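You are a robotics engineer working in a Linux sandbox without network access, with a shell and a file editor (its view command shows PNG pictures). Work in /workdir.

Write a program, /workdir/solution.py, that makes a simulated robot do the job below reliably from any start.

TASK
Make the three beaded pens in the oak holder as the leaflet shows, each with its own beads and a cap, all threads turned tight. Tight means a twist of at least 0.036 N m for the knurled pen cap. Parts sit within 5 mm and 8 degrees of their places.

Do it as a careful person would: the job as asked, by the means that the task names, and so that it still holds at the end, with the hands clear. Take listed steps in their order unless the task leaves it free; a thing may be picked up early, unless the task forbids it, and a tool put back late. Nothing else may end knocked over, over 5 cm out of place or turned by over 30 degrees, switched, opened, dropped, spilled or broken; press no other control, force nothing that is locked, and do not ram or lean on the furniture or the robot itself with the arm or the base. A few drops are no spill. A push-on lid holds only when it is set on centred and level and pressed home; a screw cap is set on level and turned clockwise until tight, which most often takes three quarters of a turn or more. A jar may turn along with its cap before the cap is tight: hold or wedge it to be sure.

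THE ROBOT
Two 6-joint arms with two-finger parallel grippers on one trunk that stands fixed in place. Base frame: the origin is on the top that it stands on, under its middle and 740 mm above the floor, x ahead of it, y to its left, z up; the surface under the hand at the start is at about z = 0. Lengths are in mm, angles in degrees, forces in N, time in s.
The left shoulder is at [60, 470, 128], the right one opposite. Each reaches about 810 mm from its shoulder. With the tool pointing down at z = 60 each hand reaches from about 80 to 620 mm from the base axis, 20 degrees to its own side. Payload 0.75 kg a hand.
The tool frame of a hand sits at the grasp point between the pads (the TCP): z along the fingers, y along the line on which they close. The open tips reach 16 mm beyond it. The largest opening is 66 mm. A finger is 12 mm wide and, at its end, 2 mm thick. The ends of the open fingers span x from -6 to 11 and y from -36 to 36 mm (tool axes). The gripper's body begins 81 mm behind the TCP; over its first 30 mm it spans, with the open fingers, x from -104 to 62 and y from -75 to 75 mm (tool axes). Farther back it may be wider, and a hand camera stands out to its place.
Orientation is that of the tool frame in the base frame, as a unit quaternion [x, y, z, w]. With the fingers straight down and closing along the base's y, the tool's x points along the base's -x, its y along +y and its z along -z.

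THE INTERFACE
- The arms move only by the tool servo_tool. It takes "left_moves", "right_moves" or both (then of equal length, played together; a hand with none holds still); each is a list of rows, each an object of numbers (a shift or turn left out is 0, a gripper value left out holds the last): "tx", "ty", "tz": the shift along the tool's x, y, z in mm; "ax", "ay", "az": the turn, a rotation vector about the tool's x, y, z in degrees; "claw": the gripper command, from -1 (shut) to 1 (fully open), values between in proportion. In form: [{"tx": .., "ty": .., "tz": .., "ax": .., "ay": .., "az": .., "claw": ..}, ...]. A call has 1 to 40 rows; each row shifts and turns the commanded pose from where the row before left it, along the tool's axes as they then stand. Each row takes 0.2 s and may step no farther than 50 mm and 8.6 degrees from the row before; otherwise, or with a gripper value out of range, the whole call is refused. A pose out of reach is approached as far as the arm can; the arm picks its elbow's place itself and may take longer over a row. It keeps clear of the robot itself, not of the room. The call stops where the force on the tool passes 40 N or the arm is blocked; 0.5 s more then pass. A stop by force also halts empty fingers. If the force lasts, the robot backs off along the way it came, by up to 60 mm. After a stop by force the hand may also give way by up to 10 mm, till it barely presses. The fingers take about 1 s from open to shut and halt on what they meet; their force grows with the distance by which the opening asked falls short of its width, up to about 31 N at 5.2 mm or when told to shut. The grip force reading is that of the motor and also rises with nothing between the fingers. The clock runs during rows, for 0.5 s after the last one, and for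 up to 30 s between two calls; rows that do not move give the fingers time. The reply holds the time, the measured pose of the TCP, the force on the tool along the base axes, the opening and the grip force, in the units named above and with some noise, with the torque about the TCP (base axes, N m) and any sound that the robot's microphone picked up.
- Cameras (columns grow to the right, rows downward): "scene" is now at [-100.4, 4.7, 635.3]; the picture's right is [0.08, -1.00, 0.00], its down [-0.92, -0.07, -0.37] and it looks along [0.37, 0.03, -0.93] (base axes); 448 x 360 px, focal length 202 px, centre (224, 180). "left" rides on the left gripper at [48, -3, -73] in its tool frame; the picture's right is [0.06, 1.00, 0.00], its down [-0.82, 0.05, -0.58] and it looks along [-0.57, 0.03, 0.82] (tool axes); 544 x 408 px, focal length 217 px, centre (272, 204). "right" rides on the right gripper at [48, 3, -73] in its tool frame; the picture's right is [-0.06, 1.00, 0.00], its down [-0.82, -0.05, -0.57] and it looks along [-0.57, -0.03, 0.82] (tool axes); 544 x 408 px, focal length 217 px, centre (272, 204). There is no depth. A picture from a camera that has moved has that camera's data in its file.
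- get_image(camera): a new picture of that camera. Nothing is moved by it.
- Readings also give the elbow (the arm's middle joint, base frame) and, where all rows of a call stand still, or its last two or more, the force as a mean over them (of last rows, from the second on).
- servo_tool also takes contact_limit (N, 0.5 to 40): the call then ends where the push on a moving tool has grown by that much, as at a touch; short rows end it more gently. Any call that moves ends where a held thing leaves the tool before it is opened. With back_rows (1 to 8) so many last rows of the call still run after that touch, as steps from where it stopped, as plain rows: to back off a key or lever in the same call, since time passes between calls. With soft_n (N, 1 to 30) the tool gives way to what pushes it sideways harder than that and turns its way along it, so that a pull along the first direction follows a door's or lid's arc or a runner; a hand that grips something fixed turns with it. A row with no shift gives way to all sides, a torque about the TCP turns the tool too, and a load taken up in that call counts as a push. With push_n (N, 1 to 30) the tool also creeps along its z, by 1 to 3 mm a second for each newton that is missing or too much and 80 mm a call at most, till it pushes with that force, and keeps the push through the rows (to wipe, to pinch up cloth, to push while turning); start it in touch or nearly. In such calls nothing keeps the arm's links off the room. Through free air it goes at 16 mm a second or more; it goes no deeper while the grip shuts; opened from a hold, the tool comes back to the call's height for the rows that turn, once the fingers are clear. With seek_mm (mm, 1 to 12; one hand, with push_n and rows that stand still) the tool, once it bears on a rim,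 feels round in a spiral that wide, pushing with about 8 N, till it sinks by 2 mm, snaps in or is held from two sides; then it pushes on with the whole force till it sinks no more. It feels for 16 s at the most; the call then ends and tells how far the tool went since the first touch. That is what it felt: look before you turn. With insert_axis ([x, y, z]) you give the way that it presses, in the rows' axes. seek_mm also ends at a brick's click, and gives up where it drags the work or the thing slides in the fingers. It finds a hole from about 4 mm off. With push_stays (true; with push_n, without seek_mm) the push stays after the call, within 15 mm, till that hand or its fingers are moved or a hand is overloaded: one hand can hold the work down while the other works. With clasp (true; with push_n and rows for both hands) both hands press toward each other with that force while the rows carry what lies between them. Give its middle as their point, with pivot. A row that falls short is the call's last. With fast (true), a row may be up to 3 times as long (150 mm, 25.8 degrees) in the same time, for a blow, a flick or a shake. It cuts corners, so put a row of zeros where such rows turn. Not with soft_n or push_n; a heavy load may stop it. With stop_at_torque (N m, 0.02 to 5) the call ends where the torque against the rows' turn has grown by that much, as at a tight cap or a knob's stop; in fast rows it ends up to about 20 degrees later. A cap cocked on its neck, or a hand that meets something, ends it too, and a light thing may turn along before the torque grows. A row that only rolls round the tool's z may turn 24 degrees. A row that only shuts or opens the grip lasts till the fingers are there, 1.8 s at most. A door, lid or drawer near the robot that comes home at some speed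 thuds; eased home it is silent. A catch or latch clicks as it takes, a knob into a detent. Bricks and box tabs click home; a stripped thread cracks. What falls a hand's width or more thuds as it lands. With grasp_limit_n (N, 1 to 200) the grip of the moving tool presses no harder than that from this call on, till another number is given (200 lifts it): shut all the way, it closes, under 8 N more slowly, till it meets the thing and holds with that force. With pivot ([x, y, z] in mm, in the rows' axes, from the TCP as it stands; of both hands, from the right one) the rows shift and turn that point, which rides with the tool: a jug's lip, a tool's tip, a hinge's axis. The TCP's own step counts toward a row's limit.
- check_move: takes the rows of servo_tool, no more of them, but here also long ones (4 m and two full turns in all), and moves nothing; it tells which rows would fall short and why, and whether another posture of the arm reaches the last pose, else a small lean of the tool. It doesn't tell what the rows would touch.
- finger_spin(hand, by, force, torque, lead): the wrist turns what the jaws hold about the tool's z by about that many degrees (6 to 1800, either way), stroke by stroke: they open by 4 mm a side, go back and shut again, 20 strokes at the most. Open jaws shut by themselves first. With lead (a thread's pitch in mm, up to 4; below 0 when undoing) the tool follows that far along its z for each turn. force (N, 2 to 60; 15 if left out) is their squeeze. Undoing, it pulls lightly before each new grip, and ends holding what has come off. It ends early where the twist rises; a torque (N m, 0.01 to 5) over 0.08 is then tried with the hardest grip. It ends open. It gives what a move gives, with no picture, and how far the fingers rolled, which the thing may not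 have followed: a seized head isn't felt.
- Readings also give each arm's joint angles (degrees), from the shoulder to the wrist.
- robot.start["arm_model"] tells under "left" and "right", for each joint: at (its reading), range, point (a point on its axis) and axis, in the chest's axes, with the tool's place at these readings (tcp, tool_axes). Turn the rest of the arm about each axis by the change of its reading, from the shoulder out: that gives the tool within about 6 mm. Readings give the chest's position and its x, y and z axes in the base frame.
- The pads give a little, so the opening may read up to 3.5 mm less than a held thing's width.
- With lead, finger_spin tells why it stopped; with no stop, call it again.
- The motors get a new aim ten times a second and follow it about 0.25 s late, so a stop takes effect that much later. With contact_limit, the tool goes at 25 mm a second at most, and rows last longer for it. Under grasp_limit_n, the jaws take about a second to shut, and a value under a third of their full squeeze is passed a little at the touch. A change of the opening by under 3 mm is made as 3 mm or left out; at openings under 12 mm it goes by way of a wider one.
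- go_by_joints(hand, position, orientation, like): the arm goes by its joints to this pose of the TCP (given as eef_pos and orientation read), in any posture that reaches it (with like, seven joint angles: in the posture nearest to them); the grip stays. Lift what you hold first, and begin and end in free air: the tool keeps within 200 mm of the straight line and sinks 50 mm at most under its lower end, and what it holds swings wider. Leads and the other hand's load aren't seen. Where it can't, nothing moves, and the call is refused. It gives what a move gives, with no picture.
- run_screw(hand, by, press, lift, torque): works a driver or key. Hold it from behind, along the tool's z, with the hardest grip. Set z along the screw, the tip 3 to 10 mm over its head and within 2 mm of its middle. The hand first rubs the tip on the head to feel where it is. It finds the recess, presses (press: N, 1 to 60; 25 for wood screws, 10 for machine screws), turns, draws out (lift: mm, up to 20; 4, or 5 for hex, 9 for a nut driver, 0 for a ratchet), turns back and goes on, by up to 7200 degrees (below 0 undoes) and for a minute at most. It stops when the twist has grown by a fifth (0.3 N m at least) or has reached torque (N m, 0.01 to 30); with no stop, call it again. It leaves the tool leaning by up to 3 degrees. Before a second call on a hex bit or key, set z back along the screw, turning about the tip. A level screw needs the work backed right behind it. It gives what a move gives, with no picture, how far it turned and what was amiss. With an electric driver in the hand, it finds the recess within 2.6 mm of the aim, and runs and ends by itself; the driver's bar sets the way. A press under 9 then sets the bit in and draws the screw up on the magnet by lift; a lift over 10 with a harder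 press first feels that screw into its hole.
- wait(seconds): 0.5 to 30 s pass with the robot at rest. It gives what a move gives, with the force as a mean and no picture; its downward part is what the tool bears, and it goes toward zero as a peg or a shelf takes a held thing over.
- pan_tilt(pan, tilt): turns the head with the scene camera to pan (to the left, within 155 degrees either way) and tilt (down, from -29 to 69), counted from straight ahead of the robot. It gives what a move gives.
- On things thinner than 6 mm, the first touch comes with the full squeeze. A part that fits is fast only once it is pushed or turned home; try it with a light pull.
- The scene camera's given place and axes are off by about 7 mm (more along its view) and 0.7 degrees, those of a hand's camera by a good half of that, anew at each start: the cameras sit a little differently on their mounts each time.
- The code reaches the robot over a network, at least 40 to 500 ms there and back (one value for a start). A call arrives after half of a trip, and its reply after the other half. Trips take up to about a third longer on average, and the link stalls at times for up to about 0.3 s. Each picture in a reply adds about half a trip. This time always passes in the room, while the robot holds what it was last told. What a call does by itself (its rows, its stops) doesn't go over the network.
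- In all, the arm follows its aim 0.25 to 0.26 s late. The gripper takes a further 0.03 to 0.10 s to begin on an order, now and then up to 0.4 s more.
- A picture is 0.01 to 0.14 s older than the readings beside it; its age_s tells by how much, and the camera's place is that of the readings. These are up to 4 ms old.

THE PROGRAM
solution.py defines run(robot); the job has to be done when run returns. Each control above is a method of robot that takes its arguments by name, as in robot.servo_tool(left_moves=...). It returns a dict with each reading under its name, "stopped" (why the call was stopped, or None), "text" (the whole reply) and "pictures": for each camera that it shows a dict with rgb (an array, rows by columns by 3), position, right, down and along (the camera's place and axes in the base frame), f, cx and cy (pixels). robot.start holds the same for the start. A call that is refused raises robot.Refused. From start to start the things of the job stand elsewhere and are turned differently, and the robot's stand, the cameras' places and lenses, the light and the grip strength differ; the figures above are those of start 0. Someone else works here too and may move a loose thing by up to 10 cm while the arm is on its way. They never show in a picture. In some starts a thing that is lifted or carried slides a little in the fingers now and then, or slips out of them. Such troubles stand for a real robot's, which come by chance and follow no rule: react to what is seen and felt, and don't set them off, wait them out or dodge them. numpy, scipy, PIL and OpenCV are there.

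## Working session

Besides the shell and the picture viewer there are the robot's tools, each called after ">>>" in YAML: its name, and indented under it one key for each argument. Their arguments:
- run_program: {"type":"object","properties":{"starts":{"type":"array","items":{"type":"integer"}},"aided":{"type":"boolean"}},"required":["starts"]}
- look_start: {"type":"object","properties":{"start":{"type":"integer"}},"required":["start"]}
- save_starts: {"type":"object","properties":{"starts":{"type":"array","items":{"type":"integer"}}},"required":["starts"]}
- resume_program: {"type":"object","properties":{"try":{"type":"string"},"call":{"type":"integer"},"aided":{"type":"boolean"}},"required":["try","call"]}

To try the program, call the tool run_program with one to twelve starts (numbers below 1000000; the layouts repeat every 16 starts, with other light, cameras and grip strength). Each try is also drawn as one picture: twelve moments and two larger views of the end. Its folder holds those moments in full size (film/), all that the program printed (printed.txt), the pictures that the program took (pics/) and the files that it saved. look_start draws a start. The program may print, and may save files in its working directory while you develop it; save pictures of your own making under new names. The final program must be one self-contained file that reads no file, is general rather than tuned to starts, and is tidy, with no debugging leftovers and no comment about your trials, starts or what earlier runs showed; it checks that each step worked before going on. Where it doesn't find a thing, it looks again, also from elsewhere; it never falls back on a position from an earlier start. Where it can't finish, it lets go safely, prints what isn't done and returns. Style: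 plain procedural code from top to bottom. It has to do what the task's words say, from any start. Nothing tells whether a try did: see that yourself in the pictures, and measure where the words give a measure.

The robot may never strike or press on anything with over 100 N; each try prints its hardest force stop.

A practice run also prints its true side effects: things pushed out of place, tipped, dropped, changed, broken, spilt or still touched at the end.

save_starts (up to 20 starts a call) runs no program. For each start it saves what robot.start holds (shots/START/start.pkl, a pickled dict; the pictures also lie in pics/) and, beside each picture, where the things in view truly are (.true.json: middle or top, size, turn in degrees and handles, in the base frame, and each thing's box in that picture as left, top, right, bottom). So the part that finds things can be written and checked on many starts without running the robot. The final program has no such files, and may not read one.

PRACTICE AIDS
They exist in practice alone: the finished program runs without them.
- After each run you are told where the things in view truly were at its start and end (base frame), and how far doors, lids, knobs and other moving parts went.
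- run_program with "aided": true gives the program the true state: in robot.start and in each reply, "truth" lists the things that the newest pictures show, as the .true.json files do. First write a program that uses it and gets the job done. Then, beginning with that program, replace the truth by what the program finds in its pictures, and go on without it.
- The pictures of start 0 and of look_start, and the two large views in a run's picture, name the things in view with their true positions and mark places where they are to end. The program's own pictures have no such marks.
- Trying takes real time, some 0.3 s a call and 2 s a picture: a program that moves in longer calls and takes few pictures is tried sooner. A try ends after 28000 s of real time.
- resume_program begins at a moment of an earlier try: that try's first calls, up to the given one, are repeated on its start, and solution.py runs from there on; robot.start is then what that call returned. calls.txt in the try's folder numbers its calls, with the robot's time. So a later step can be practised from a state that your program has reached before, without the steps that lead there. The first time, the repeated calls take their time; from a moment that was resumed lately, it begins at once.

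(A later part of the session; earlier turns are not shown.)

View /workdir/runs/048_start87/film.png

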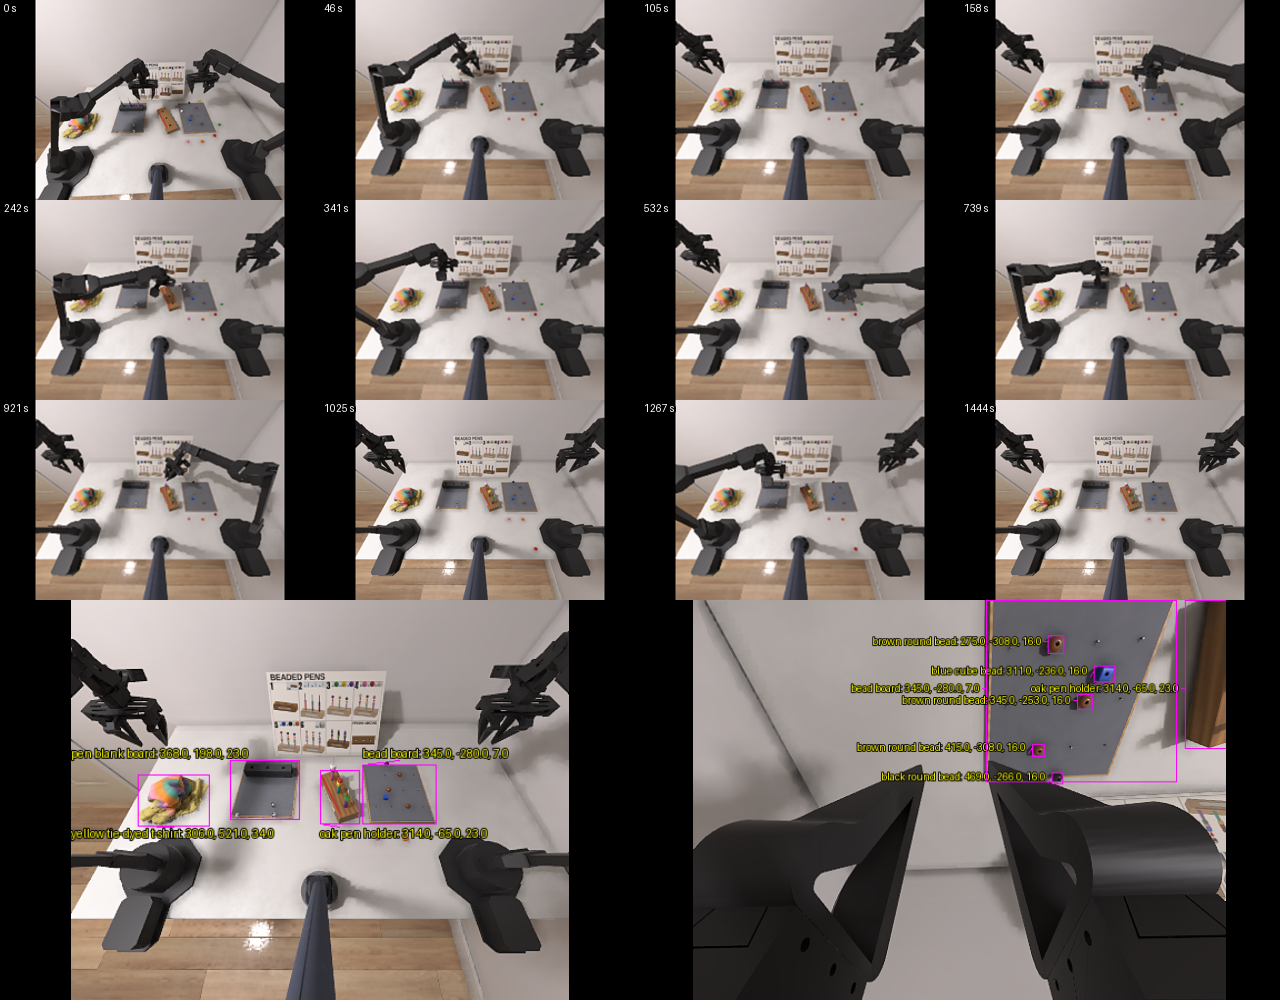

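>>> run_program:
  starts: [135,97,99,101,104,108,112,114,117,122,123,125]
  aided: false

```text
start 135: the program ran to its end; ended at 2197 s after 1116 calls; force stops 0; side effects: none; picture: runs/049_start135/film.png
truly, at the start (base frame, mm): oak pen holder middle [314.0, -65.0, 23.0], turned -160.0 degrees; pink pen blank middle [426.0, 136.0, 82.0], turned -92.0 degrees; purple round bead middle [437.0, -156.0, 8.0], turned -58.0 degrees; white cube bead middle [387.0, -188.0, 16.0], turned -24.0 degrees; teal pen blank middle [430.0, 256.0, 82.0], turned -92.0 degrees; yellow cube bead middle [495.0, -361.0, 8.0], turned 74.0 degrees; black round bead middle [469.0, -266.0, 16.0], turned -173.0 degrees; purple pen blank middle [428.0, 196.0, 82.0], turned -92.0 degrees; green faceted bead middle [268.0, -433.0, 8.0], turned -63.0 degrees; blue cube bead middle [311.0, -236.0, 16.0], turned 174.0 degrees; knurled pen cap middle [241.0, 156.0, 16.0], turned -106.0 degrees; knurled pen cap middle [282.0, 164.0, 16.0], turned -141.0 degrees; knurled pen cap middle [241.0, 281.0, 16.0], turned 69.0 degrees; brown round bead middle [345.0, -253.0, 16.0], turned -90.0 degrees; bead board middle [345.0, -280.0, 7.0], turned -90.0 degrees; brown round bead middle [415.0, -308.0, 16.0], turned -90.0 degrees
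truly, at the end (base frame, mm): oak pen holder middle [314.0, -66.0, 23.0], turned -158.0 degrees; pink pen blank middle [369.0, -45.0, 74.0], turned 168.0 degrees; purple round bead middle [369.0, -45.0, 98.0], turned -41.0 degrees; white cube bead middle [369.0, -45.0, 114.0], turned -179.0 degrees; orange faceted bead middle [369.0, -46.0, 130.0], turned 30.0 degrees; teal pen blank middle [313.0, -66.0, 74.0], turned -30.0 degrees; yellow cube bead middle [313.0, -65.0, 98.0], turned -179.0 degrees; red faceted bead middle [313.0, -66.0, 114.0], turned -32.0 degrees; black round bead middle [314.0, -66.0, 130.0], turned -89.0 degrees; purple pen blank middle [258.0, -87.0, 74.0], turned 82.0 degrees; green faceted bead middle [259.0, -87.0, 98.0], turned -65.0 degrees; pink round bead middle [259.0, -87.0, 114.0], turned 165.0 degrees; blue cube bead middle [259.0, -86.0, 130.0], turned 42.0 degrees; knurled pen cap middle [314.0, -66.0, 146.0], turned 174.0 degrees; knurled pen cap middle [259.0, -86.0, 146.0], turned 155.0 degrees; yellow tie-dyed t-shirt middle [306.0, 521.0, 34.0], its own corners (two of the hem, then the upper outer ends) [[386.0, 529.0, 2.0], [314.0, 518.0, 1.0], [257.0, 619.0, 1.0], [361.0, 445.0, 1.0]], the middle of its top edge [218.0, 545.0, 8.0], 20% lying open
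no green part was found
All three pens are beaded, and their caps are tight.

start 97: the program ran to its end; ended at 2456 s after 1226 calls; force stops 0; side effects: none; picture: runs/049_start97/film.png
truly, at the start (base frame, mm): oak pen holder middle [346.0, 15.0, 23.0], turned 55.0 degrees; pink pen blank middle [376.0, 210.0, 82.0], turned -94.0 degrees; purple round bead middle [263.0, -190.0, 16.0], turned 166.0 degrees; white cube bead middle [429.0, -155.0, 16.0], turned -153.0 degrees; orange faceted bead middle [129.0, -335.0, 8.0], turned -58.0 degrees; teal pen blank middle [383.0, 329.0, 82.0], turned -94.0 degrees; yellow cube bead middle [413.0, -241.0, 16.0], turned -12.0 degrees; black round bead middle [367.0, -127.0, 16.0], turned -100.0 degrees; purple pen blank middle [379.0, 269.0, 82.0], turned -94.0 degrees; pink round bead middle [283.0, -281.0, 16.0], turned 62.0 degrees; blue cube bead middle [415.0, -281.0, 16.0], turned 12.0 degrees; brown round bead middle [301.0, -203.0, 16.0], turned -89.0 degrees; bead board middle [301.0, -230.0, 7.0], turned -89.0 degrees; brown round bead middle [372.0, -256.0, 16.0], turned -89.0 degrees; pen blank board middle [320.0, 273.0, 23.0], turned -94.0 degrees; brown round bead middle [232.0, -260.0, 16.0], turned -89.0 degrees
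truly, at the end (base frame, mm): oak pen holder middle [346.0, 14.0, 23.0], turned 54.0 degrees; pink pen blank middle [311.0, -35.0, 74.0], turned 104.0 degrees; teal pen blank middle [345.0, 13.0, 74.0], turned 132.0 degrees; yellow cube bead middle [345.0, 13.0, 98.0], turned -96.0 degrees; red faceted bead middle [344.0, 13.0, 114.0], turned -96.0 degrees; black round bead middle [344.0, 12.0, 130.0], turned 108.0 degrees; green faceted bead middle [380.0, 63.0, 98.0], turned -66.0 degrees; pink round bead middle [379.0, 63.0, 114.0], turned -88.0 degrees; blue cube bead middle [379.0, 63.0, 130.0], turned 18.0 degrees; knurled pen cap middle [378.0, 63.0, 146.0], turned -105.0 degrees; yellow tie-dyed t-shirt middle [256.0, 571.0, 34.0], its own corners (two of the hem, then the upper outer ends) [[336.0, 579.0, 2.0], [264.0, 568.0, 1.0], [207.0, 669.0, 1.0], [311.0, 495.0, 1.0]], the middle of its top edge [168.0, 595.0, 8.0], 20% lying open; pen blank board middle [319.0, 274.0, 23.0], turned -94.0 degrees; brown round bead middle [372.0, -256.0, 16.0], turned -89.0 degrees; bead board middle [301.0, -230.0, 7.0], turned -89.0 degrees; brown round bead middle [301.0, -203.0, 16.0], turned -89.0 degrees
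the pink pen was not found
no purple part was found
All three pens are beaded, and their caps are tight.

start 99: the program ran to its end; ended at 2131 s after 1137 calls; force stops 0; side effects: none; picture: runs/049_start99/film.png
truly, at the start (base frame, mm): oak pen holder middle [321.0, 45.0, 23.0], turned 169.0 degrees; pink pen blank middle [360.0, 243.0, 82.0], turned -84.0 degrees; purple round bead middle [242.0, -133.0, 16.0], turned -162.0 degrees; white cube bead middle [248.0, -314.0, 16.0], turned 16.0 degrees; orange faceted bead middle [184.0, -370.0, 8.0], turned 62.0 degrees; teal pen blank middle [348.0, 362.0, 82.0], turned -84.0 degrees; yellow cube bead middle [411.0, -265.0, 16.0], turned 22.0 degrees; red faceted bead middle [130.0, -317.0, 8.0], turned -24.0 degrees; black round bead middle [376.0, -121.0, 16.0], turned -15.0 degrees; purple pen blank middle [354.0, 302.0, 82.0], turned -84.0 degrees; green faceted bead middle [164.0, -150.0, 16.0], turned 16.0 degrees; pink round bead middle [296.0, -349.0, 8.0], turned 165.0 degrees; blue cube bead middle [392.0, -208.0, 16.0], turned 12.0 degrees; knurled pen cap middle [121.0, 339.0, 7.0], turned 96.0 degrees; brown round bead middle [279.0, -184.0, 16.0], turned -84.0 degrees; brown round bead middle [354.0, -232.0, 16.0], turned -84.0 degrees
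truly, at the end (base frame, mm): oak pen holder middle [321.0, 45.0, 23.0], turned 170.0 degrees; pink pen blank middle [380.0, 34.0, 74.0], turned 50.0 degrees; purple round bead middle [380.0, 33.0, 98.0], turned -38.0 degrees; white cube bead middle [379.0, 33.0, 114.0], turned -108.0 degrees; orange faceted bead middle [379.0, 33.0, 130.0], turned -40.0 degrees; teal pen blank middle [322.0, 45.0, 74.0], turned 31.0 degrees; yellow cube bead middle [322.0, 45.0, 98.0], turned 170.0 degrees; red faceted bead middle [322.0, 45.0, 114.0], turned -163.0 degrees; black round bead middle [322.0, 45.0, 130.0], turned -34.0 degrees; green faceted bead middle [263.0, 56.0, 98.0], turned -81.0 degrees; pink round bead middle [262.0, 56.0, 114.0], turned 88.0 degrees; blue cube bead middle [263.0, 56.0, 130.0], turned 30.0 degrees; knurled pen cap middle [322.0, 45.0, 146.0], turned 150.0 degrees; knurled pen cap middle [263.0, 56.0, 146.0], turned -33.0 degrees; knurled pen cap middle [379.0, 32.0, 146.0], turned -119.0 degrees; yellow tie-dyed t-shirt middle [256.0, 571.0, 34.0], its own corners (two of the hem, then the upper outer ends) [[336.0, 579.0, 2.0], [264.0, 568.0, 1.0], [207.0, 669.0, 1.0], [311.0, 495.0, 1.0]], the middle of its top edge [168.0, 595.0, 8.0], 20% lying open
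the left arm was stopped: out of reach
the left arm was stopped: out of reach
All three pens are beaded, and their caps are tight.

start 101: the program ran to its end; ended at 1769 s after 908 calls; force stops 0; side effects: none; picture: runs/049_start101/film.png
truly, at the start (base frame, mm): oak pen holder middle [333.0, -11.0, 23.0], turned -41.0 degrees; pink pen blank middle [423.0, 175.0, 82.0], turned -91.0 degrees; purple round bead middle [397.0, -200.0, 16.0], turned -137.0 degrees; white cube bead middle [303.0, -215.0, 16.0], turned -114.0 degrees; orange faceted bead middle [240.0, -365.0, 16.0], turned 80.0 degrees; teal pen blank middle [425.0, 295.0, 82.0], turned -91.0 degrees; yellow cube bead middle [483.0, -247.0, 8.0], turned 152.0 degrees; red faceted bead middle [201.0, -434.0, 8.0], turned 83.0 degrees; black round bead middle [380.0, -295.0, 16.0], turned -123.0 degrees; purple pen blank middle [424.0, 235.0, 82.0], turned -91.0 degrees; green faceted bead middle [122.0, -348.0, 8.0], turned -100.0 degrees; pink round bead middle [261.0, -132.0, 8.0], turned -12.0 degrees; blue cube bead middle [469.0, -306.0, 16.0], turned 167.0 degrees; knurled pen cap middle [269.0, 157.0, 16.0], turned -144.0 degrees; knurled pen cap middle [244.0, 265.0, 16.0], turned -156.0 degrees; brown round bead middle [345.0, -252.0, 16.0], turned -90.0 degrees
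truly, at the end (base frame, mm): oak pen holder middle [329.0, -18.0, 23.0], turned -47.0 degrees; orange faceted bead middle [286.0, 28.0, 130.0], turned -81.0 degrees; teal pen blank middle [329.0, -17.0, 74.0], turned -134.0 degrees; black round bead middle [700.0, -540.0, 9.0], turned 59.0 degrees; purple pen blank middle [370.0, -62.0, 74.0], turned 128.0 degrees; blue cube bead middle [468.0, -306.0, 16.0], turned 167.0 degrees; knurled pen cap middle [268.0, 157.0, 16.0], turned -144.0 degrees; knurled pen cap middle [207.0, 269.0, 8.0], turned -32.0 degrees; knurled pen cap middle [243.0, 265.0, 16.0], turned -155.0 degrees; yellow tie-dyed t-shirt middle [306.0, 521.0, 34.0], its own corners (two of the hem, then the upper outer ends) [[385.0, 529.0, 2.0], [314.0, 518.0, 1.0], [257.0, 619.0, 1.0], [360.0, 445.0, 1.0]], the middle of its top edge [218.0, 545.0, 8.0], 20% lying open; brown round bead middle [274.0, -308.0, 16.0], turned -90.0 degrees; brown round bead middle [414.0, -307.0, 16.0], turned -90.0 degrees; bead board middle [344.0, -280.0, 7.0], turned -90.0 degrees; brown round bead middle [344.0, -253.0, 16.0], turned -90.0 degrees; pen blank board middle [364.0, 236.0, 23.0], turned -91.0 degrees
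the right arm was stopped: stopped in row 2 (right hand): the held thing left the tool; the commanded pose is now the measured one
the left hand gets no view of [-26. 428.  12.]
the left hand gets no view of [-42. 419.  12.]
the left arm was stopped: out of reach
the left hand gets no view of [105. 380.  12.]
the right hand gets no view of [ 105. -560.   12.]
the right hand gets no view of [ -44. -429.   12.]
no black part was found
the left hand gets no view of [-28. 428.  12.]
the left hand gets no view of [-46. 419.  12.]
the right hand gets no view of [  82. -576.   12.]
the left hand gets no view of [102. 381.  12.]
no black part was found
the left hand gets no view of [-40. 419.  12.]
the left arm was stopped: out of reach
the left hand gets no view of [110. 384.  12.]
the right hand gets no view of [ -41. -422.   12.]
the right arm was stopped: out of reach
the right hand gets no view of [ -20. -416.   12.]
no black part was found
the left hand gets no view of [-46. 419.  12.]
the left hand gets no view of [106. 380.  12.]
the right arm was stopped: out of reach
the right hand gets no view of [  85. -576.   12.]
the right hand gets no view of [ -36. -425.   12.]
no black part was found
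the left hand gets no view of [-44. 418.  12.]
the left hand gets no view of [112. 388.  12.]
the right arm was stopped: out of reach
the right hand gets no view of [ -40. -428.   12.]
the right hand gets no view of [  98. -564.   12.]
no black part was found
Stopped: six tries have failed. Not done: black bead onto the teal pen; blue bead onto the purple pen; cap tight on the pink pen; cap tight on the teal pen; cap tight on the purple pen.

start 104: the program ran to its end; ended at 2150 s after 1105 calls; force stops 0; side effects: none; picture: runs/049_start104/film.png
truly, at the start (base frame, mm): oak pen holder middle [283.0, 47.0, 23.0], turned -174.0 degrees; pink pen blank middle [408.0, 272.0, 82.0], turned -93.0 degrees; purple round bead middle [374.0, -353.0, 9.0], turned -143.0 degrees; white cube bead middle [390.0, -254.0, 16.0], turned -7.0 degrees; teal pen blank middle [415.0, 392.0, 82.0], turned -93.0 degrees; yellow cube bead middle [306.0, -176.0, 16.0], turned 166.0 degrees; black round bead middle [458.0, -147.0, 16.0], turned -2.0 degrees; purple pen blank middle [412.0, 332.0, 82.0], turned -93.0 degrees; green faceted bead middle [165.0, -266.0, 8.0], turned -116.0 degrees; pink round bead middle [416.0, -110.0, 16.0], turned -131.0 degrees; blue cube bead middle [322.0, -312.0, 8.0], turned -90.0 degrees; knurled pen cap middle [263.0, 260.0, 16.0], turned 10.0 degrees; brown round bead middle [345.0, -152.0, 16.0], turned -90.0 degrees; bead board middle [345.0, -180.0, 7.0], turned -90.0 degrees; brown round bead middle [275.0, -207.0, 16.0], turned -90.0 degrees; brown round bead middle [415.0, -207.0, 16.0], turned -90.0 degrees
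truly, at the end (base frame, mm): oak pen holder middle [285.0, 48.0, 23.0], turned -174.0 degrees; purple round bead middle [343.0, 54.0, 98.0], turned 4.0 degrees; white cube bead middle [343.0, 54.0, 114.0], turned -113.0 degrees; orange faceted bead middle [343.0, 54.0, 130.0], turned -23.0 degrees; teal pen blank middle [286.0, 48.0, 74.0], turned -32.0 degrees; yellow cube bead middle [286.0, 49.0, 98.0], turned -22.0 degrees; red faceted bead middle [286.0, 49.0, 114.0], turned -95.0 degrees; black round bead middle [286.0, 48.0, 130.0], turned -105.0 degrees; green faceted bead middle [226.0, 42.0, 98.0], turned -58.0 degrees; pink round bead middle [226.0, 42.0, 114.0], turned -171.0 degrees; blue cube bead middle [226.0, 42.0, 130.0], turned -64.0 degrees; knurled pen cap middle [226.0, 42.0, 146.0], turned 88.0 degrees; knurled pen cap middle [286.0, 48.0, 146.0], turned -101.0 degrees; pen blank board middle [351.0, 336.0, 23.0], turned -93.0 degrees; yellow tie-dyed t-shirt middle [306.0, 621.0, 34.0], its own corners (two of the hem, then the upper outer ends) [[385.0, 629.0, 2.0], [314.0, 618.0, 1.0], [257.0, 719.0, 1.0], [360.0, 545.0, 1.0]], the middle of its top edge [218.0, 645.0, 8.0], 20% lying open; brown round bead middle [275.0, -208.0, 16.0], turned -90.0 degrees
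All three pens are beaded, and their caps are tight.

start 108: the program ran to its end; ended at 2209 s after 1066 calls; force stops 0; side effects: none; picture: runs/049_start108/film.png
truly, at the start (base frame, mm): oak pen holder middle [327.0, 53.0, 23.0], turned -23.0 degrees; pink pen blank middle [386.0, 276.0, 82.0], turned -88.0 degrees; purple round bead middle [308.0, -86.0, 16.0], turned 43.0 degrees; white cube bead middle [494.0, -224.0, 8.0], turned 92.0 degrees; teal pen blank middle [381.0, 396.0, 82.0], turned -88.0 degrees; yellow cube bead middle [382.0, -217.0, 16.0], turned -170.0 degrees; black round bead middle [530.0, -172.0, 8.0], turned -55.0 degrees; purple pen blank middle [384.0, 336.0, 82.0], turned -88.0 degrees; pink round bead middle [325.0, -185.0, 16.0], turned -85.0 degrees; knurled pen cap middle [240.0, 485.0, 8.0], turned -152.0 degrees; knurled pen cap middle [217.0, 356.0, 16.0], turned -130.0 degrees; knurled pen cap middle [221.0, 409.0, 16.0], turned -56.0 degrees; brown round bead middle [345.0, -152.0, 16.0], turned -90.0 degrees; bead board middle [345.0, -180.0, 7.0], turned -90.0 degrees; brown round bead middle [275.0, -207.0, 16.0], turned -90.0 degrees; brown round bead middle [415.0, -207.0, 16.0], turned -90.0 degrees
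truly, at the end (base frame, mm): oak pen holder middle [328.0, 53.0, 23.0], turned -23.0 degrees; pink pen blank middle [272.0, 76.0, 74.0], turned 4.0 degrees; purple round bead middle [272.0, 76.0, 98.0], turned -81.0 degrees; white cube bead middle [272.0, 77.0, 114.0], turned 124.0 degrees; orange faceted bead middle [273.0, 76.0, 130.0], turned -39.0 degrees; teal pen blank middle [328.0, 52.0, 74.0], turned 140.0 degrees; yellow cube bead middle [328.0, 52.0, 98.0], turned -179.0 degrees; red faceted bead middle [328.0, 52.0, 114.0], turned -2.0 degrees; black round bead middle [328.0, 52.0, 130.0], turned -61.0 degrees; purple pen blank middle [382.0, 30.0, 74.0], turned -64.0 degrees; green faceted bead middle [381.0, 30.0, 98.0], turned -46.0 degrees; pink round bead middle [381.0, 30.0, 114.0], turned -53.0 degrees; blue cube bead middle [380.0, 30.0, 130.0], turned 47.0 degrees; knurled pen cap middle [273.0, 76.0, 146.0], turned 15.0 degrees; knurled pen cap middle [380.0, 30.0, 146.0], turned -146.0 degrees; knurled pen cap middle [328.0, 52.0, 146.0], turned -8.0 degrees
no purple part was found
All three pens are beaded, and their caps are tight.

start 112: the program ran to its end; ended at 2393 s after 1158 calls; force stops 0; side effects: none; picture: runs/049_start112/film.png
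truly, at the start (base frame, mm): oak pen holder middle [284.0, -17.0, 23.0], turned -175.0 degrees; pink pen blank middle [363.0, 225.0, 82.0], turned -94.0 degrees; purple round bead middle [323.0, -270.0, 16.0], turned 143.0 degrees; white cube bead middle [396.0, -215.0, 16.0], turned -116.0 degrees; teal pen blank middle [370.0, 345.0, 82.0], turned -94.0 degrees; black round bead middle [377.0, -176.0, 16.0], turned -142.0 degrees; purple pen blank middle [366.0, 285.0, 82.0], turned -94.0 degrees; pink round bead middle [258.0, -182.0, 16.0], turned 67.0 degrees; blue cube bead middle [264.0, -127.0, 16.0], turned 49.0 degrees; knurled pen cap middle [228.0, 398.0, 16.0], turned -172.0 degrees; knurled pen cap middle [223.0, 330.0, 16.0], turned 172.0 degrees; brown round bead middle [305.0, -196.0, 16.0], turned -90.0 degrees; pen blank board middle [306.0, 289.0, 23.0], turned -94.0 degrees; bead board middle [305.0, -224.0, 7.0], turned -90.0 degrees; brown round bead middle [375.0, -252.0, 16.0], turned -90.0 degrees; brown round bead middle [235.0, -251.0, 16.0], turned -90.0 degrees
truly, at the end (base frame, mm): oak pen holder middle [284.0, -17.0, 23.0], turned -175.0 degrees; pink pen blank middle [345.0, -12.0, 74.0], turned -58.0 degrees; purple round bead middle [345.0, -12.0, 98.0], turned -47.0 degrees; white cube bead middle [345.0, -12.0, 114.0], turned 158.0 degrees; orange faceted bead middle [346.0, -12.0, 130.0], turned -146.0 degrees; teal pen blank middle [284.0, -17.0, 74.0], turned -75.0 degrees; yellow cube bead middle [284.0, -17.0, 98.0], turned -113.0 degrees; red faceted bead middle [284.0, -17.0, 114.0], turned 37.0 degrees; black round bead middle [284.0, -17.0, 130.0], turned 84.0 degrees; green faceted bead middle [224.0,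 -24.0, 98.0], turned -57.0 degrees; pink round bead middle [224.0, -23.0, 114.0], turned -138.0 degrees; blue cube bead middle [224.0, -24.0, 130.0], turned -153.0 degrees; knurled pen cap middle [284.0, -17.0, 146.0], turned -124.0 degrees; knurled pen cap middle [223.0, -24.0, 146.0], turned 72.0 degrees; yellow tie-dyed t-shirt middle [256.0, 571.0, 34.0], its own corners (two of the hem, then the upper outer ends) [[335.0, 579.0, 2.0], [264.0, 568.0, 1.0], [207.0, 669.0, 1.0], [310.0, 495.0, 1.0]], the middle of its top edge [168.0, 595.0, 8.0], 20% lying open; pen blank board middle [306.0, 289.0, 23.0], turned -94.0 degrees
the red part is no longer there
no red part was found
All three pens are beaded, and their caps are tight.

start 114: the program ran to its end; ended at 2564 s after 1292 calls; force stops 0; side effects: none; picture: runs/049_start114/film.png
truly, at the start (base frame, mm): oak pen holder middle [271.0, -31.0, 23.0], turned 177.0 degrees; pink pen blank middle [417.0, 193.0, 82.0], turned -88.0 degrees; purple round bead middle [343.0, -153.0, 8.0], turned 42.0 degrees; white cube bead middle [454.0, -275.0, 16.0], turned -60.0 degrees; orange faceted bead middle [253.0, -262.0, 16.0], turned 1.0 degrees; teal pen blank middle [413.0, 313.0, 82.0], turned -88.0 degrees; yellow cube bead middle [206.0, -182.0, 8.0], turned 177.0 degrees; red faceted bead middle [159.0, -359.0, 8.0], turned 107.0 degrees; black round bead middle [449.0, -180.0, 16.0], turned -155.0 degrees; purple pen blank middle [415.0, 253.0, 82.0], turned -88.0 degrees; green faceted bead middle [219.0, -235.0, 16.0], turned -164.0 degrees; pink round bead middle [321.0, -328.0, 16.0], turned -54.0 degrees; blue cube bead middle [392.0, -224.0, 16.0], turned -49.0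 degrees; knurled pen cap middle [254.0, 242.0, 16.0], turned 16.0 degrees; knurled pen cap middle [258.0, 178.0, 16.0], turned -34.0 degrees; brown round bead middle [345.0, -252.0, 16.0], turned -90.0 degrees
truly, at the end (base frame, mm): oak pen holder middle [273.0, -34.0, 23.0], turned 179.0 degrees; black round bead middle [273.0, -34.0, 130.0], turned 42.0 degrees; purple pen blank middle [213.0, -33.0, 74.0], turned 107.0 degrees; green faceted bead middle [212.0, -33.0, 98.0], turned -38.0 degrees; pink round bead middle [212.0, -33.0, 114.0], turned 44.0 degrees; blue cube bead middle [212.0, -33.0, 130.0], turned -133.0 degrees; knurled pen cap middle [273.0, -34.0, 146.0], turned 146.0 degrees; knurled pen cap middle [212.0, -34.0, 146.0], turned 14.0 degrees; yellow tie-dyed t-shirt middle [306.0, 521.0, 34.0], its own corners (two of the hem, then the upper outer ends) [[386.0, 529.0, 2.0], [314.0, 518.0, 1.0], [257.0, 619.0, 1.0], [361.0, 445.0, 1.0]], the middle of its top edge [218.0, 545.0, 8.0], 20% lying open; brown round bead middle [276.0, -312.0, 16.0], turned -89.0 degrees; brown round bead middle [416.0, -310.0, 16.0], turned -89.0 degrees; bead board middle [345.0, -284.0, 7.0], turned -89.0 degrees; brown round bead middle [345.0, -256.0, 16.0], turned -89.0 degrees; pen blank board middle [355.0, 251.0, 23.0], turned -88.0 degrees
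the right arm was stopped: stopped in row 21 (right hand): the held thing left the tool; the commanded pose is now the measured one
the left hand has no proper hold of its part
All three pens are beaded, and their caps are tight.

start 117: the program ran to its end; ended at 2398 s after 1232 calls; force stops 0; side effects: none; picture: runs/049_start117/film.png
truly, at the start (base frame, mm): oak pen holder middle [333.0, -11.0, 23.0], turned -41.0 degrees; pink pen blank middle [423.0, 175.0, 82.0], turned -91.0 degrees; purple round bead middle [397.0, -200.0, 16.0], turned -137.0 degrees; white cube bead middle [303.0, -215.0, 16.0], turned -114.0 degrees; orange faceted bead middle [240.0, -365.0, 16.0], turned 80.0 degrees; teal pen blank middle [425.0, 295.0, 82.0], turned -91.0 degrees; yellow cube bead middle [483.0, -247.0, 8.0], turned 152.0 degrees; black round bead middle [380.0, -295.0, 16.0], turned -123.0 degrees; purple pen blank middle [424.0, 235.0, 82.0], turned -91.0 degrees; green faceted bead middle [122.0, -348.0, 8.0], turned -100.0 degrees; pink round bead middle [261.0, -132.0, 8.0], turned -12.0 degrees; blue cube bead middle [469.0, -306.0, 16.0], turned 167.0 degrees; knurled pen cap middle [269.0, 157.0, 16.0], turned -144.0 degrees; knurled pen cap middle [244.0, 265.0, 16.0], turned -156.0 degrees; brown round bead middle [345.0, -253.0, 16.0], turned -90.0 degrees; pen blank board middle [364.0, 236.0, 23.0], turned -91.0 degrees
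truly, at the end (base frame, mm): oak pen holder middle [333.0, -12.0, 23.0], turned -41.0 degrees; pink pen blank middle [288.0, 28.0, 74.0], turned -68.0 degrees; purple round bead middle [288.0, 27.0, 98.0], turned -39.0 degrees; white cube bead middle [288.0, 28.0, 114.0], turned -124.0 degrees; orange faceted bead middle [287.0, 27.0, 130.0], turned -26.0 degrees; teal pen blank middle [333.0, -12.0, 74.0], turned -166.0 degrees; yellow cube bead middle [333.0, -11.0, 98.0], turned -87.0 degrees; red faceted bead middle [332.0, -11.0, 114.0], turned -109.0 degrees; purple pen blank middle [377.0, -52.0, 74.0], turned 42.0 degrees; green faceted bead middle [378.0, -52.0, 98.0], turned 17.0 degrees; pink round bead middle [378.0, -52.0, 114.0], turned -59.0 degrees; blue cube bead middle [378.0, -52.0, 130.0], turned -10.0 degrees; knurled pen cap middle [288.0, 28.0, 146.0], turned -144.0 degrees; knurled pen cap middle [378.0, -52.0, 146.0], turned -175.0 degrees; yellow tie-dyed t-shirt middle [306.0, 521.0, 34.0], its own corners (two of the hem, then the upper outer ends) [[386.0, 529.0, 2.0], [314.0, 518.0, 1.0], [257.0, 619.0, 1.0], [361.0, 445.0, 1.0]], the middle of its top edge [218.0, 545.0, 8.0], 20% lying open; brown round bead middle [274.0, -308.0, 16.0], turned -90.0 degrees
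the right arm was stopped: stopped in row 15 (right hand): the held thing left the tool; the commanded pose is now the measured one
All three pens are beaded, and their caps are tight.

start 122: the program ran to its end; ended at 1934 s after 1064 calls; force stops 0; side effects: none; picture: runs/049_start122/film.png
truly, at the start (base frame, mm): oak pen holder middle [258.0, 94.0, 23.0], turned -139.0 degrees; pink pen blank middle [374.0, 295.0, 82.0], turned -90.0 degrees; purple round bead middle [295.0, -207.0, 16.0], turned -90.0 degrees; white cube bead middle [420.0, -192.0, 16.0], turned 130.0 degrees; teal pen blank middle [375.0, 415.0, 82.0], turned -90.0 degrees; yellow cube bead middle [267.0, -267.0, 16.0], turned 103.0 degrees; red faceted bead middle [79.0, -264.0, 8.0], turned -159.0 degrees; black round bead middle [270.0, -113.0, 16.0], turned 163.0 degrees; purple pen blank middle [375.0, 355.0, 82.0], turned -90.0 degrees; pink round bead middle [358.0, -300.0, 8.0], turned -138.0 degrees; blue cube bead middle [401.0, -146.0, 16.0], turned 29.0 degrees; brown round bead middle [295.0, -152.0, 16.0], turned -90.0 degrees; brown round bead middle [365.0, -207.0, 16.0], turned -90.0 degrees; bead board middle [295.0, -180.0, 7.0], turned -90.0 degrees; pen blank board middle [315.0, 355.0, 23.0], turned -90.0 degrees; brown round bead middle [225.0, -207.0, 16.0], turned -90.0 degrees
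truly, at the end (base frame, mm): oak pen holder middle [258.0, 94.0, 23.0], turned -138.0 degrees; pink pen blank middle [303.0, 134.0, 74.0], turned 142.0 degrees; purple round bead middle [303.0, 134.0, 98.0], turned 84.0 degrees; white cube bead middle [303.0, 134.0, 114.0], turned 75.0 degrees; orange faceted bead middle [303.0, 134.0, 130.0], turned 132.0 degrees; teal pen blank middle [259.0, 94.0, 74.0], turned 38.0 degrees; yellow cube bead middle [259.0, 94.0, 98.0], turned -14.0 degrees; red faceted bead middle [259.0, 94.0, 114.0], turned -76.0 degrees; black round bead middle [258.0, 94.0, 130.0], turned 178.0 degrees; purple pen blank middle [214.0, 54.0, 74.0], turned 137.0 degrees; green faceted bead middle [214.0, 54.0, 98.0], turned -76.0 degrees; pink round bead middle [214.0, 54.0, 114.0], turned 116.0 degrees; blue cube bead middle [214.0, 54.0, 130.0], turned 89.0 degrees; knurled pen cap middle [214.0, 54.0, 146.0], turned -107.0 degrees; knurled pen cap middle [303.0, 134.0, 146.0], turned 110.0 degrees; pen blank board middle [314.0, 355.0, 23.0], turned -90.0 degrees
All three pens are beaded, and their caps are tight.

start 123: the program ran to its end; ended at 2173 s after 1009 calls; force stops 0; side effects: none; picture: runs/049_start123/film.png
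truly, at the start (base frame, mm): oak pen holder middle [300.0, 75.0, 23.0], turned -58.0 degrees; pink pen blank middle [405.0, 270.0, 82.0], turned -90.0 degrees; purple round bead middle [470.0, -203.0, 16.0], turned 73.0 degrees; white cube bead middle [442.0, -138.0, 16.0], turned 52.0 degrees; teal pen blank middle [405.0, 390.0, 82.0], turned -90.0 degrees; yellow cube bead middle [432.0, -61.0, 8.0], turned -86.0 degrees; black round bead middle [305.0, -98.0, 16.0], turned 1.0 degrees; purple pen blank middle [405.0, 330.0, 82.0], turned -90.0 degrees; green faceted bead middle [244.0, -260.0, 16.0], turned -155.0 degrees; pink round bead middle [328.0, -316.0, 8.0], turned 127.0 degrees; blue cube bead middle [458.0, -267.0, 16.0], turned -55.0 degrees; knurled pen cap middle [284.0, 266.0, 16.0], turned -121.0 degrees; knurled pen cap middle [238.0, 301.0, 16.0], turned 92.0 degrees; brown round bead middle [345.0, -152.0, 16.0], turned -90.0 degrees; brown round bead middle [275.0, -207.0, 16.0], turned -90.0 degrees; bead board middle [345.0, -180.0, 7.0], turned -90.0 degrees
truly, at the end (base frame, mm): oak pen holder middle [300.0, 73.0, 23.0], turned -57.0 degrees; pink pen blank middle [268.0, 123.0, 74.0], turned 42.0 degrees; purple round bead middle [268.0, 123.0, 98.0], turned -33.0 degrees; white cube bead middle [268.0, 123.0, 114.0], turned -31.0 degrees; orange faceted bead middle [268.0, 123.0, 130.0], turned 177.0 degrees; yellow cube bead middle [300.0, 73.0, 98.0], turned -16.0 degrees; red faceted bead middle [300.0, 73.0, 114.0], turned 102.0 degrees; black round bead middle [300.0, 73.0, 130.0], turned -9.0 degrees; green faceted bead middle [332.0, 22.0, 98.0], turned 45.0 degrees; pink round bead middle [332.0, 21.0, 114.0],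 turned 64.0 degrees; blue cube bead middle [332.0, 21.0, 130.0], turned -63.0 degrees; knurled pen cap middle [332.0, 22.0, 146.0], turned -83.0 degrees; knurled pen cap middle [300.0, 73.0, 146.0], turned 12.0 degrees; pen blank board middle [345.0, 330.0, 23.0], turned -90.0 degrees; yellow tie-dyed t-shirt middle [306.0, 621.0, 34.0], its own corners (two of the hem, then the upper outer ends) [[386.0, 629.0, 2.0], [314.0, 618.0, 1.0], [257.0, 719.0, 1.0], [361.0, 545.0, 1.0]], the middle of its top edge [218.0, 645.0, 8.0], 20% lying open; brown round bead middle [274.0, -208.0, 16.0], turned -90.0 degrees
All three pens are beaded, and their caps are tight.

start 125: the program ran to its end; ended at 2774 s after 1251 calls; force stops 0; side effects: none; picture: runs/049_start125/film.png
truly, at the start (base frame, mm): oak pen holder middle [383.0, 60.0, 23.0], turned -36.0 degrees; pink pen blank middle [405.0, 220.0, 82.0], turned -90.0 degrees; purple round bead middle [448.0, -83.0, 9.0], turned 18.0 degrees; teal pen blank middle [405.0, 340.0, 82.0], turned -90.0 degrees; yellow cube bead middle [338.0, -107.0, 8.0], turned -7.0 degrees; black round bead middle [364.0, -262.0, 16.0], turned -118.0 degrees; purple pen blank middle [405.0, 280.0, 82.0], turned -90.0 degrees; green faceted bead middle [235.0, -360.0, 8.0], turned -153.0 degrees; pink round bead middle [397.0, -375.0, 8.0], turned -81.0 degrees; knurled pen cap middle [220.0, 204.0, 16.0], turned 123.0 degrees; knurled pen cap middle [250.0, 290.0, 16.0], turned -71.0 degrees; brown round bead middle [345.0, -203.0, 16.0], turned -90.0 degrees; bead board middle [345.0, -230.0, 7.0], turned -90.0 degrees; brown round bead middle [275.0, -258.0, 16.0], turned -90.0 degrees; pen blank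 board middle [345.0, 280.0, 23.0], turned -90.0 degrees; beaded pen leaflet middle [612.0, 28.0, 133.0], turned -87.0 degrees
truly, at the end (base frame, mm): oak pen holder middle [383.0, 60.0, 23.0], turned -37.0 degrees; pink pen blank middle [335.0, 95.0, 74.0], turned -75.0 degrees; purple round bead middle [336.0, 94.0, 98.0], turned 130.0 degrees; white cube bead middle [337.0, 94.0, 114.0], turned 3.0 degrees; black round bead middle [382.0, 57.0, 130.0], turned -166.0 degrees; purple pen blank middle [431.0, 25.0, 74.0], turned 153.0 degrees; green faceted bead middle [430.0, 25.0, 98.0], turned 121.0 degrees; pink round bead middle [430.0, 25.0, 114.0], turned 97.0 degrees; blue cube bead middle [430.0, 26.0, 130.0], turned 116.0 degrees; knurled pen cap middle [430.0, 26.0, 146.0], turned 12.0 degrees; knurled pen cap middle [382.0, 57.0, 146.0], turned 154.0 degrees; yellow tie-dyed t-shirt middle [306.0, 571.0, 34.0], its own corners (two of the hem, then the upper outer ends) [[386.0, 579.0, 2.0], [314.0, 568.0, 1.0], [257.0, 669.0, 1.0], [361.0, 495.0, 1.0]], the middle of its top edge [218.0, 595.0, 8.0], 20% lying open; pen blank board middle [344.0, 281.0, 23.0], turned -90.0 degrees; brown round bead middle [275.0, -258.0, 16.0], turned -90.0 degrees; brown round bead middle [414.0, -258.0, 16.0], turned -90.0 degrees; bead board middle [345.0, -230.0, 7.0], turned -90.0 degrees
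the left hand has no way to [380. 552.  82.]
the left hand has no proper hold of its part
All three pens are beaded, and their caps are tight.
```

```bash
cd /workdir && cmp solution.py tmp/final_049.py && ls runs | tail -14 && grep -n "left the tool" -B12 -A6 runs/049_start101/calls.txt | cut -c1-200 | head -60
```

```text
047_start95
048_start87
049_start101
049_start104
049_start108
049_start112
049_start114
049_start117
049_start122
049_start123
049_start125
049_start135
049_start97
049_start99
```

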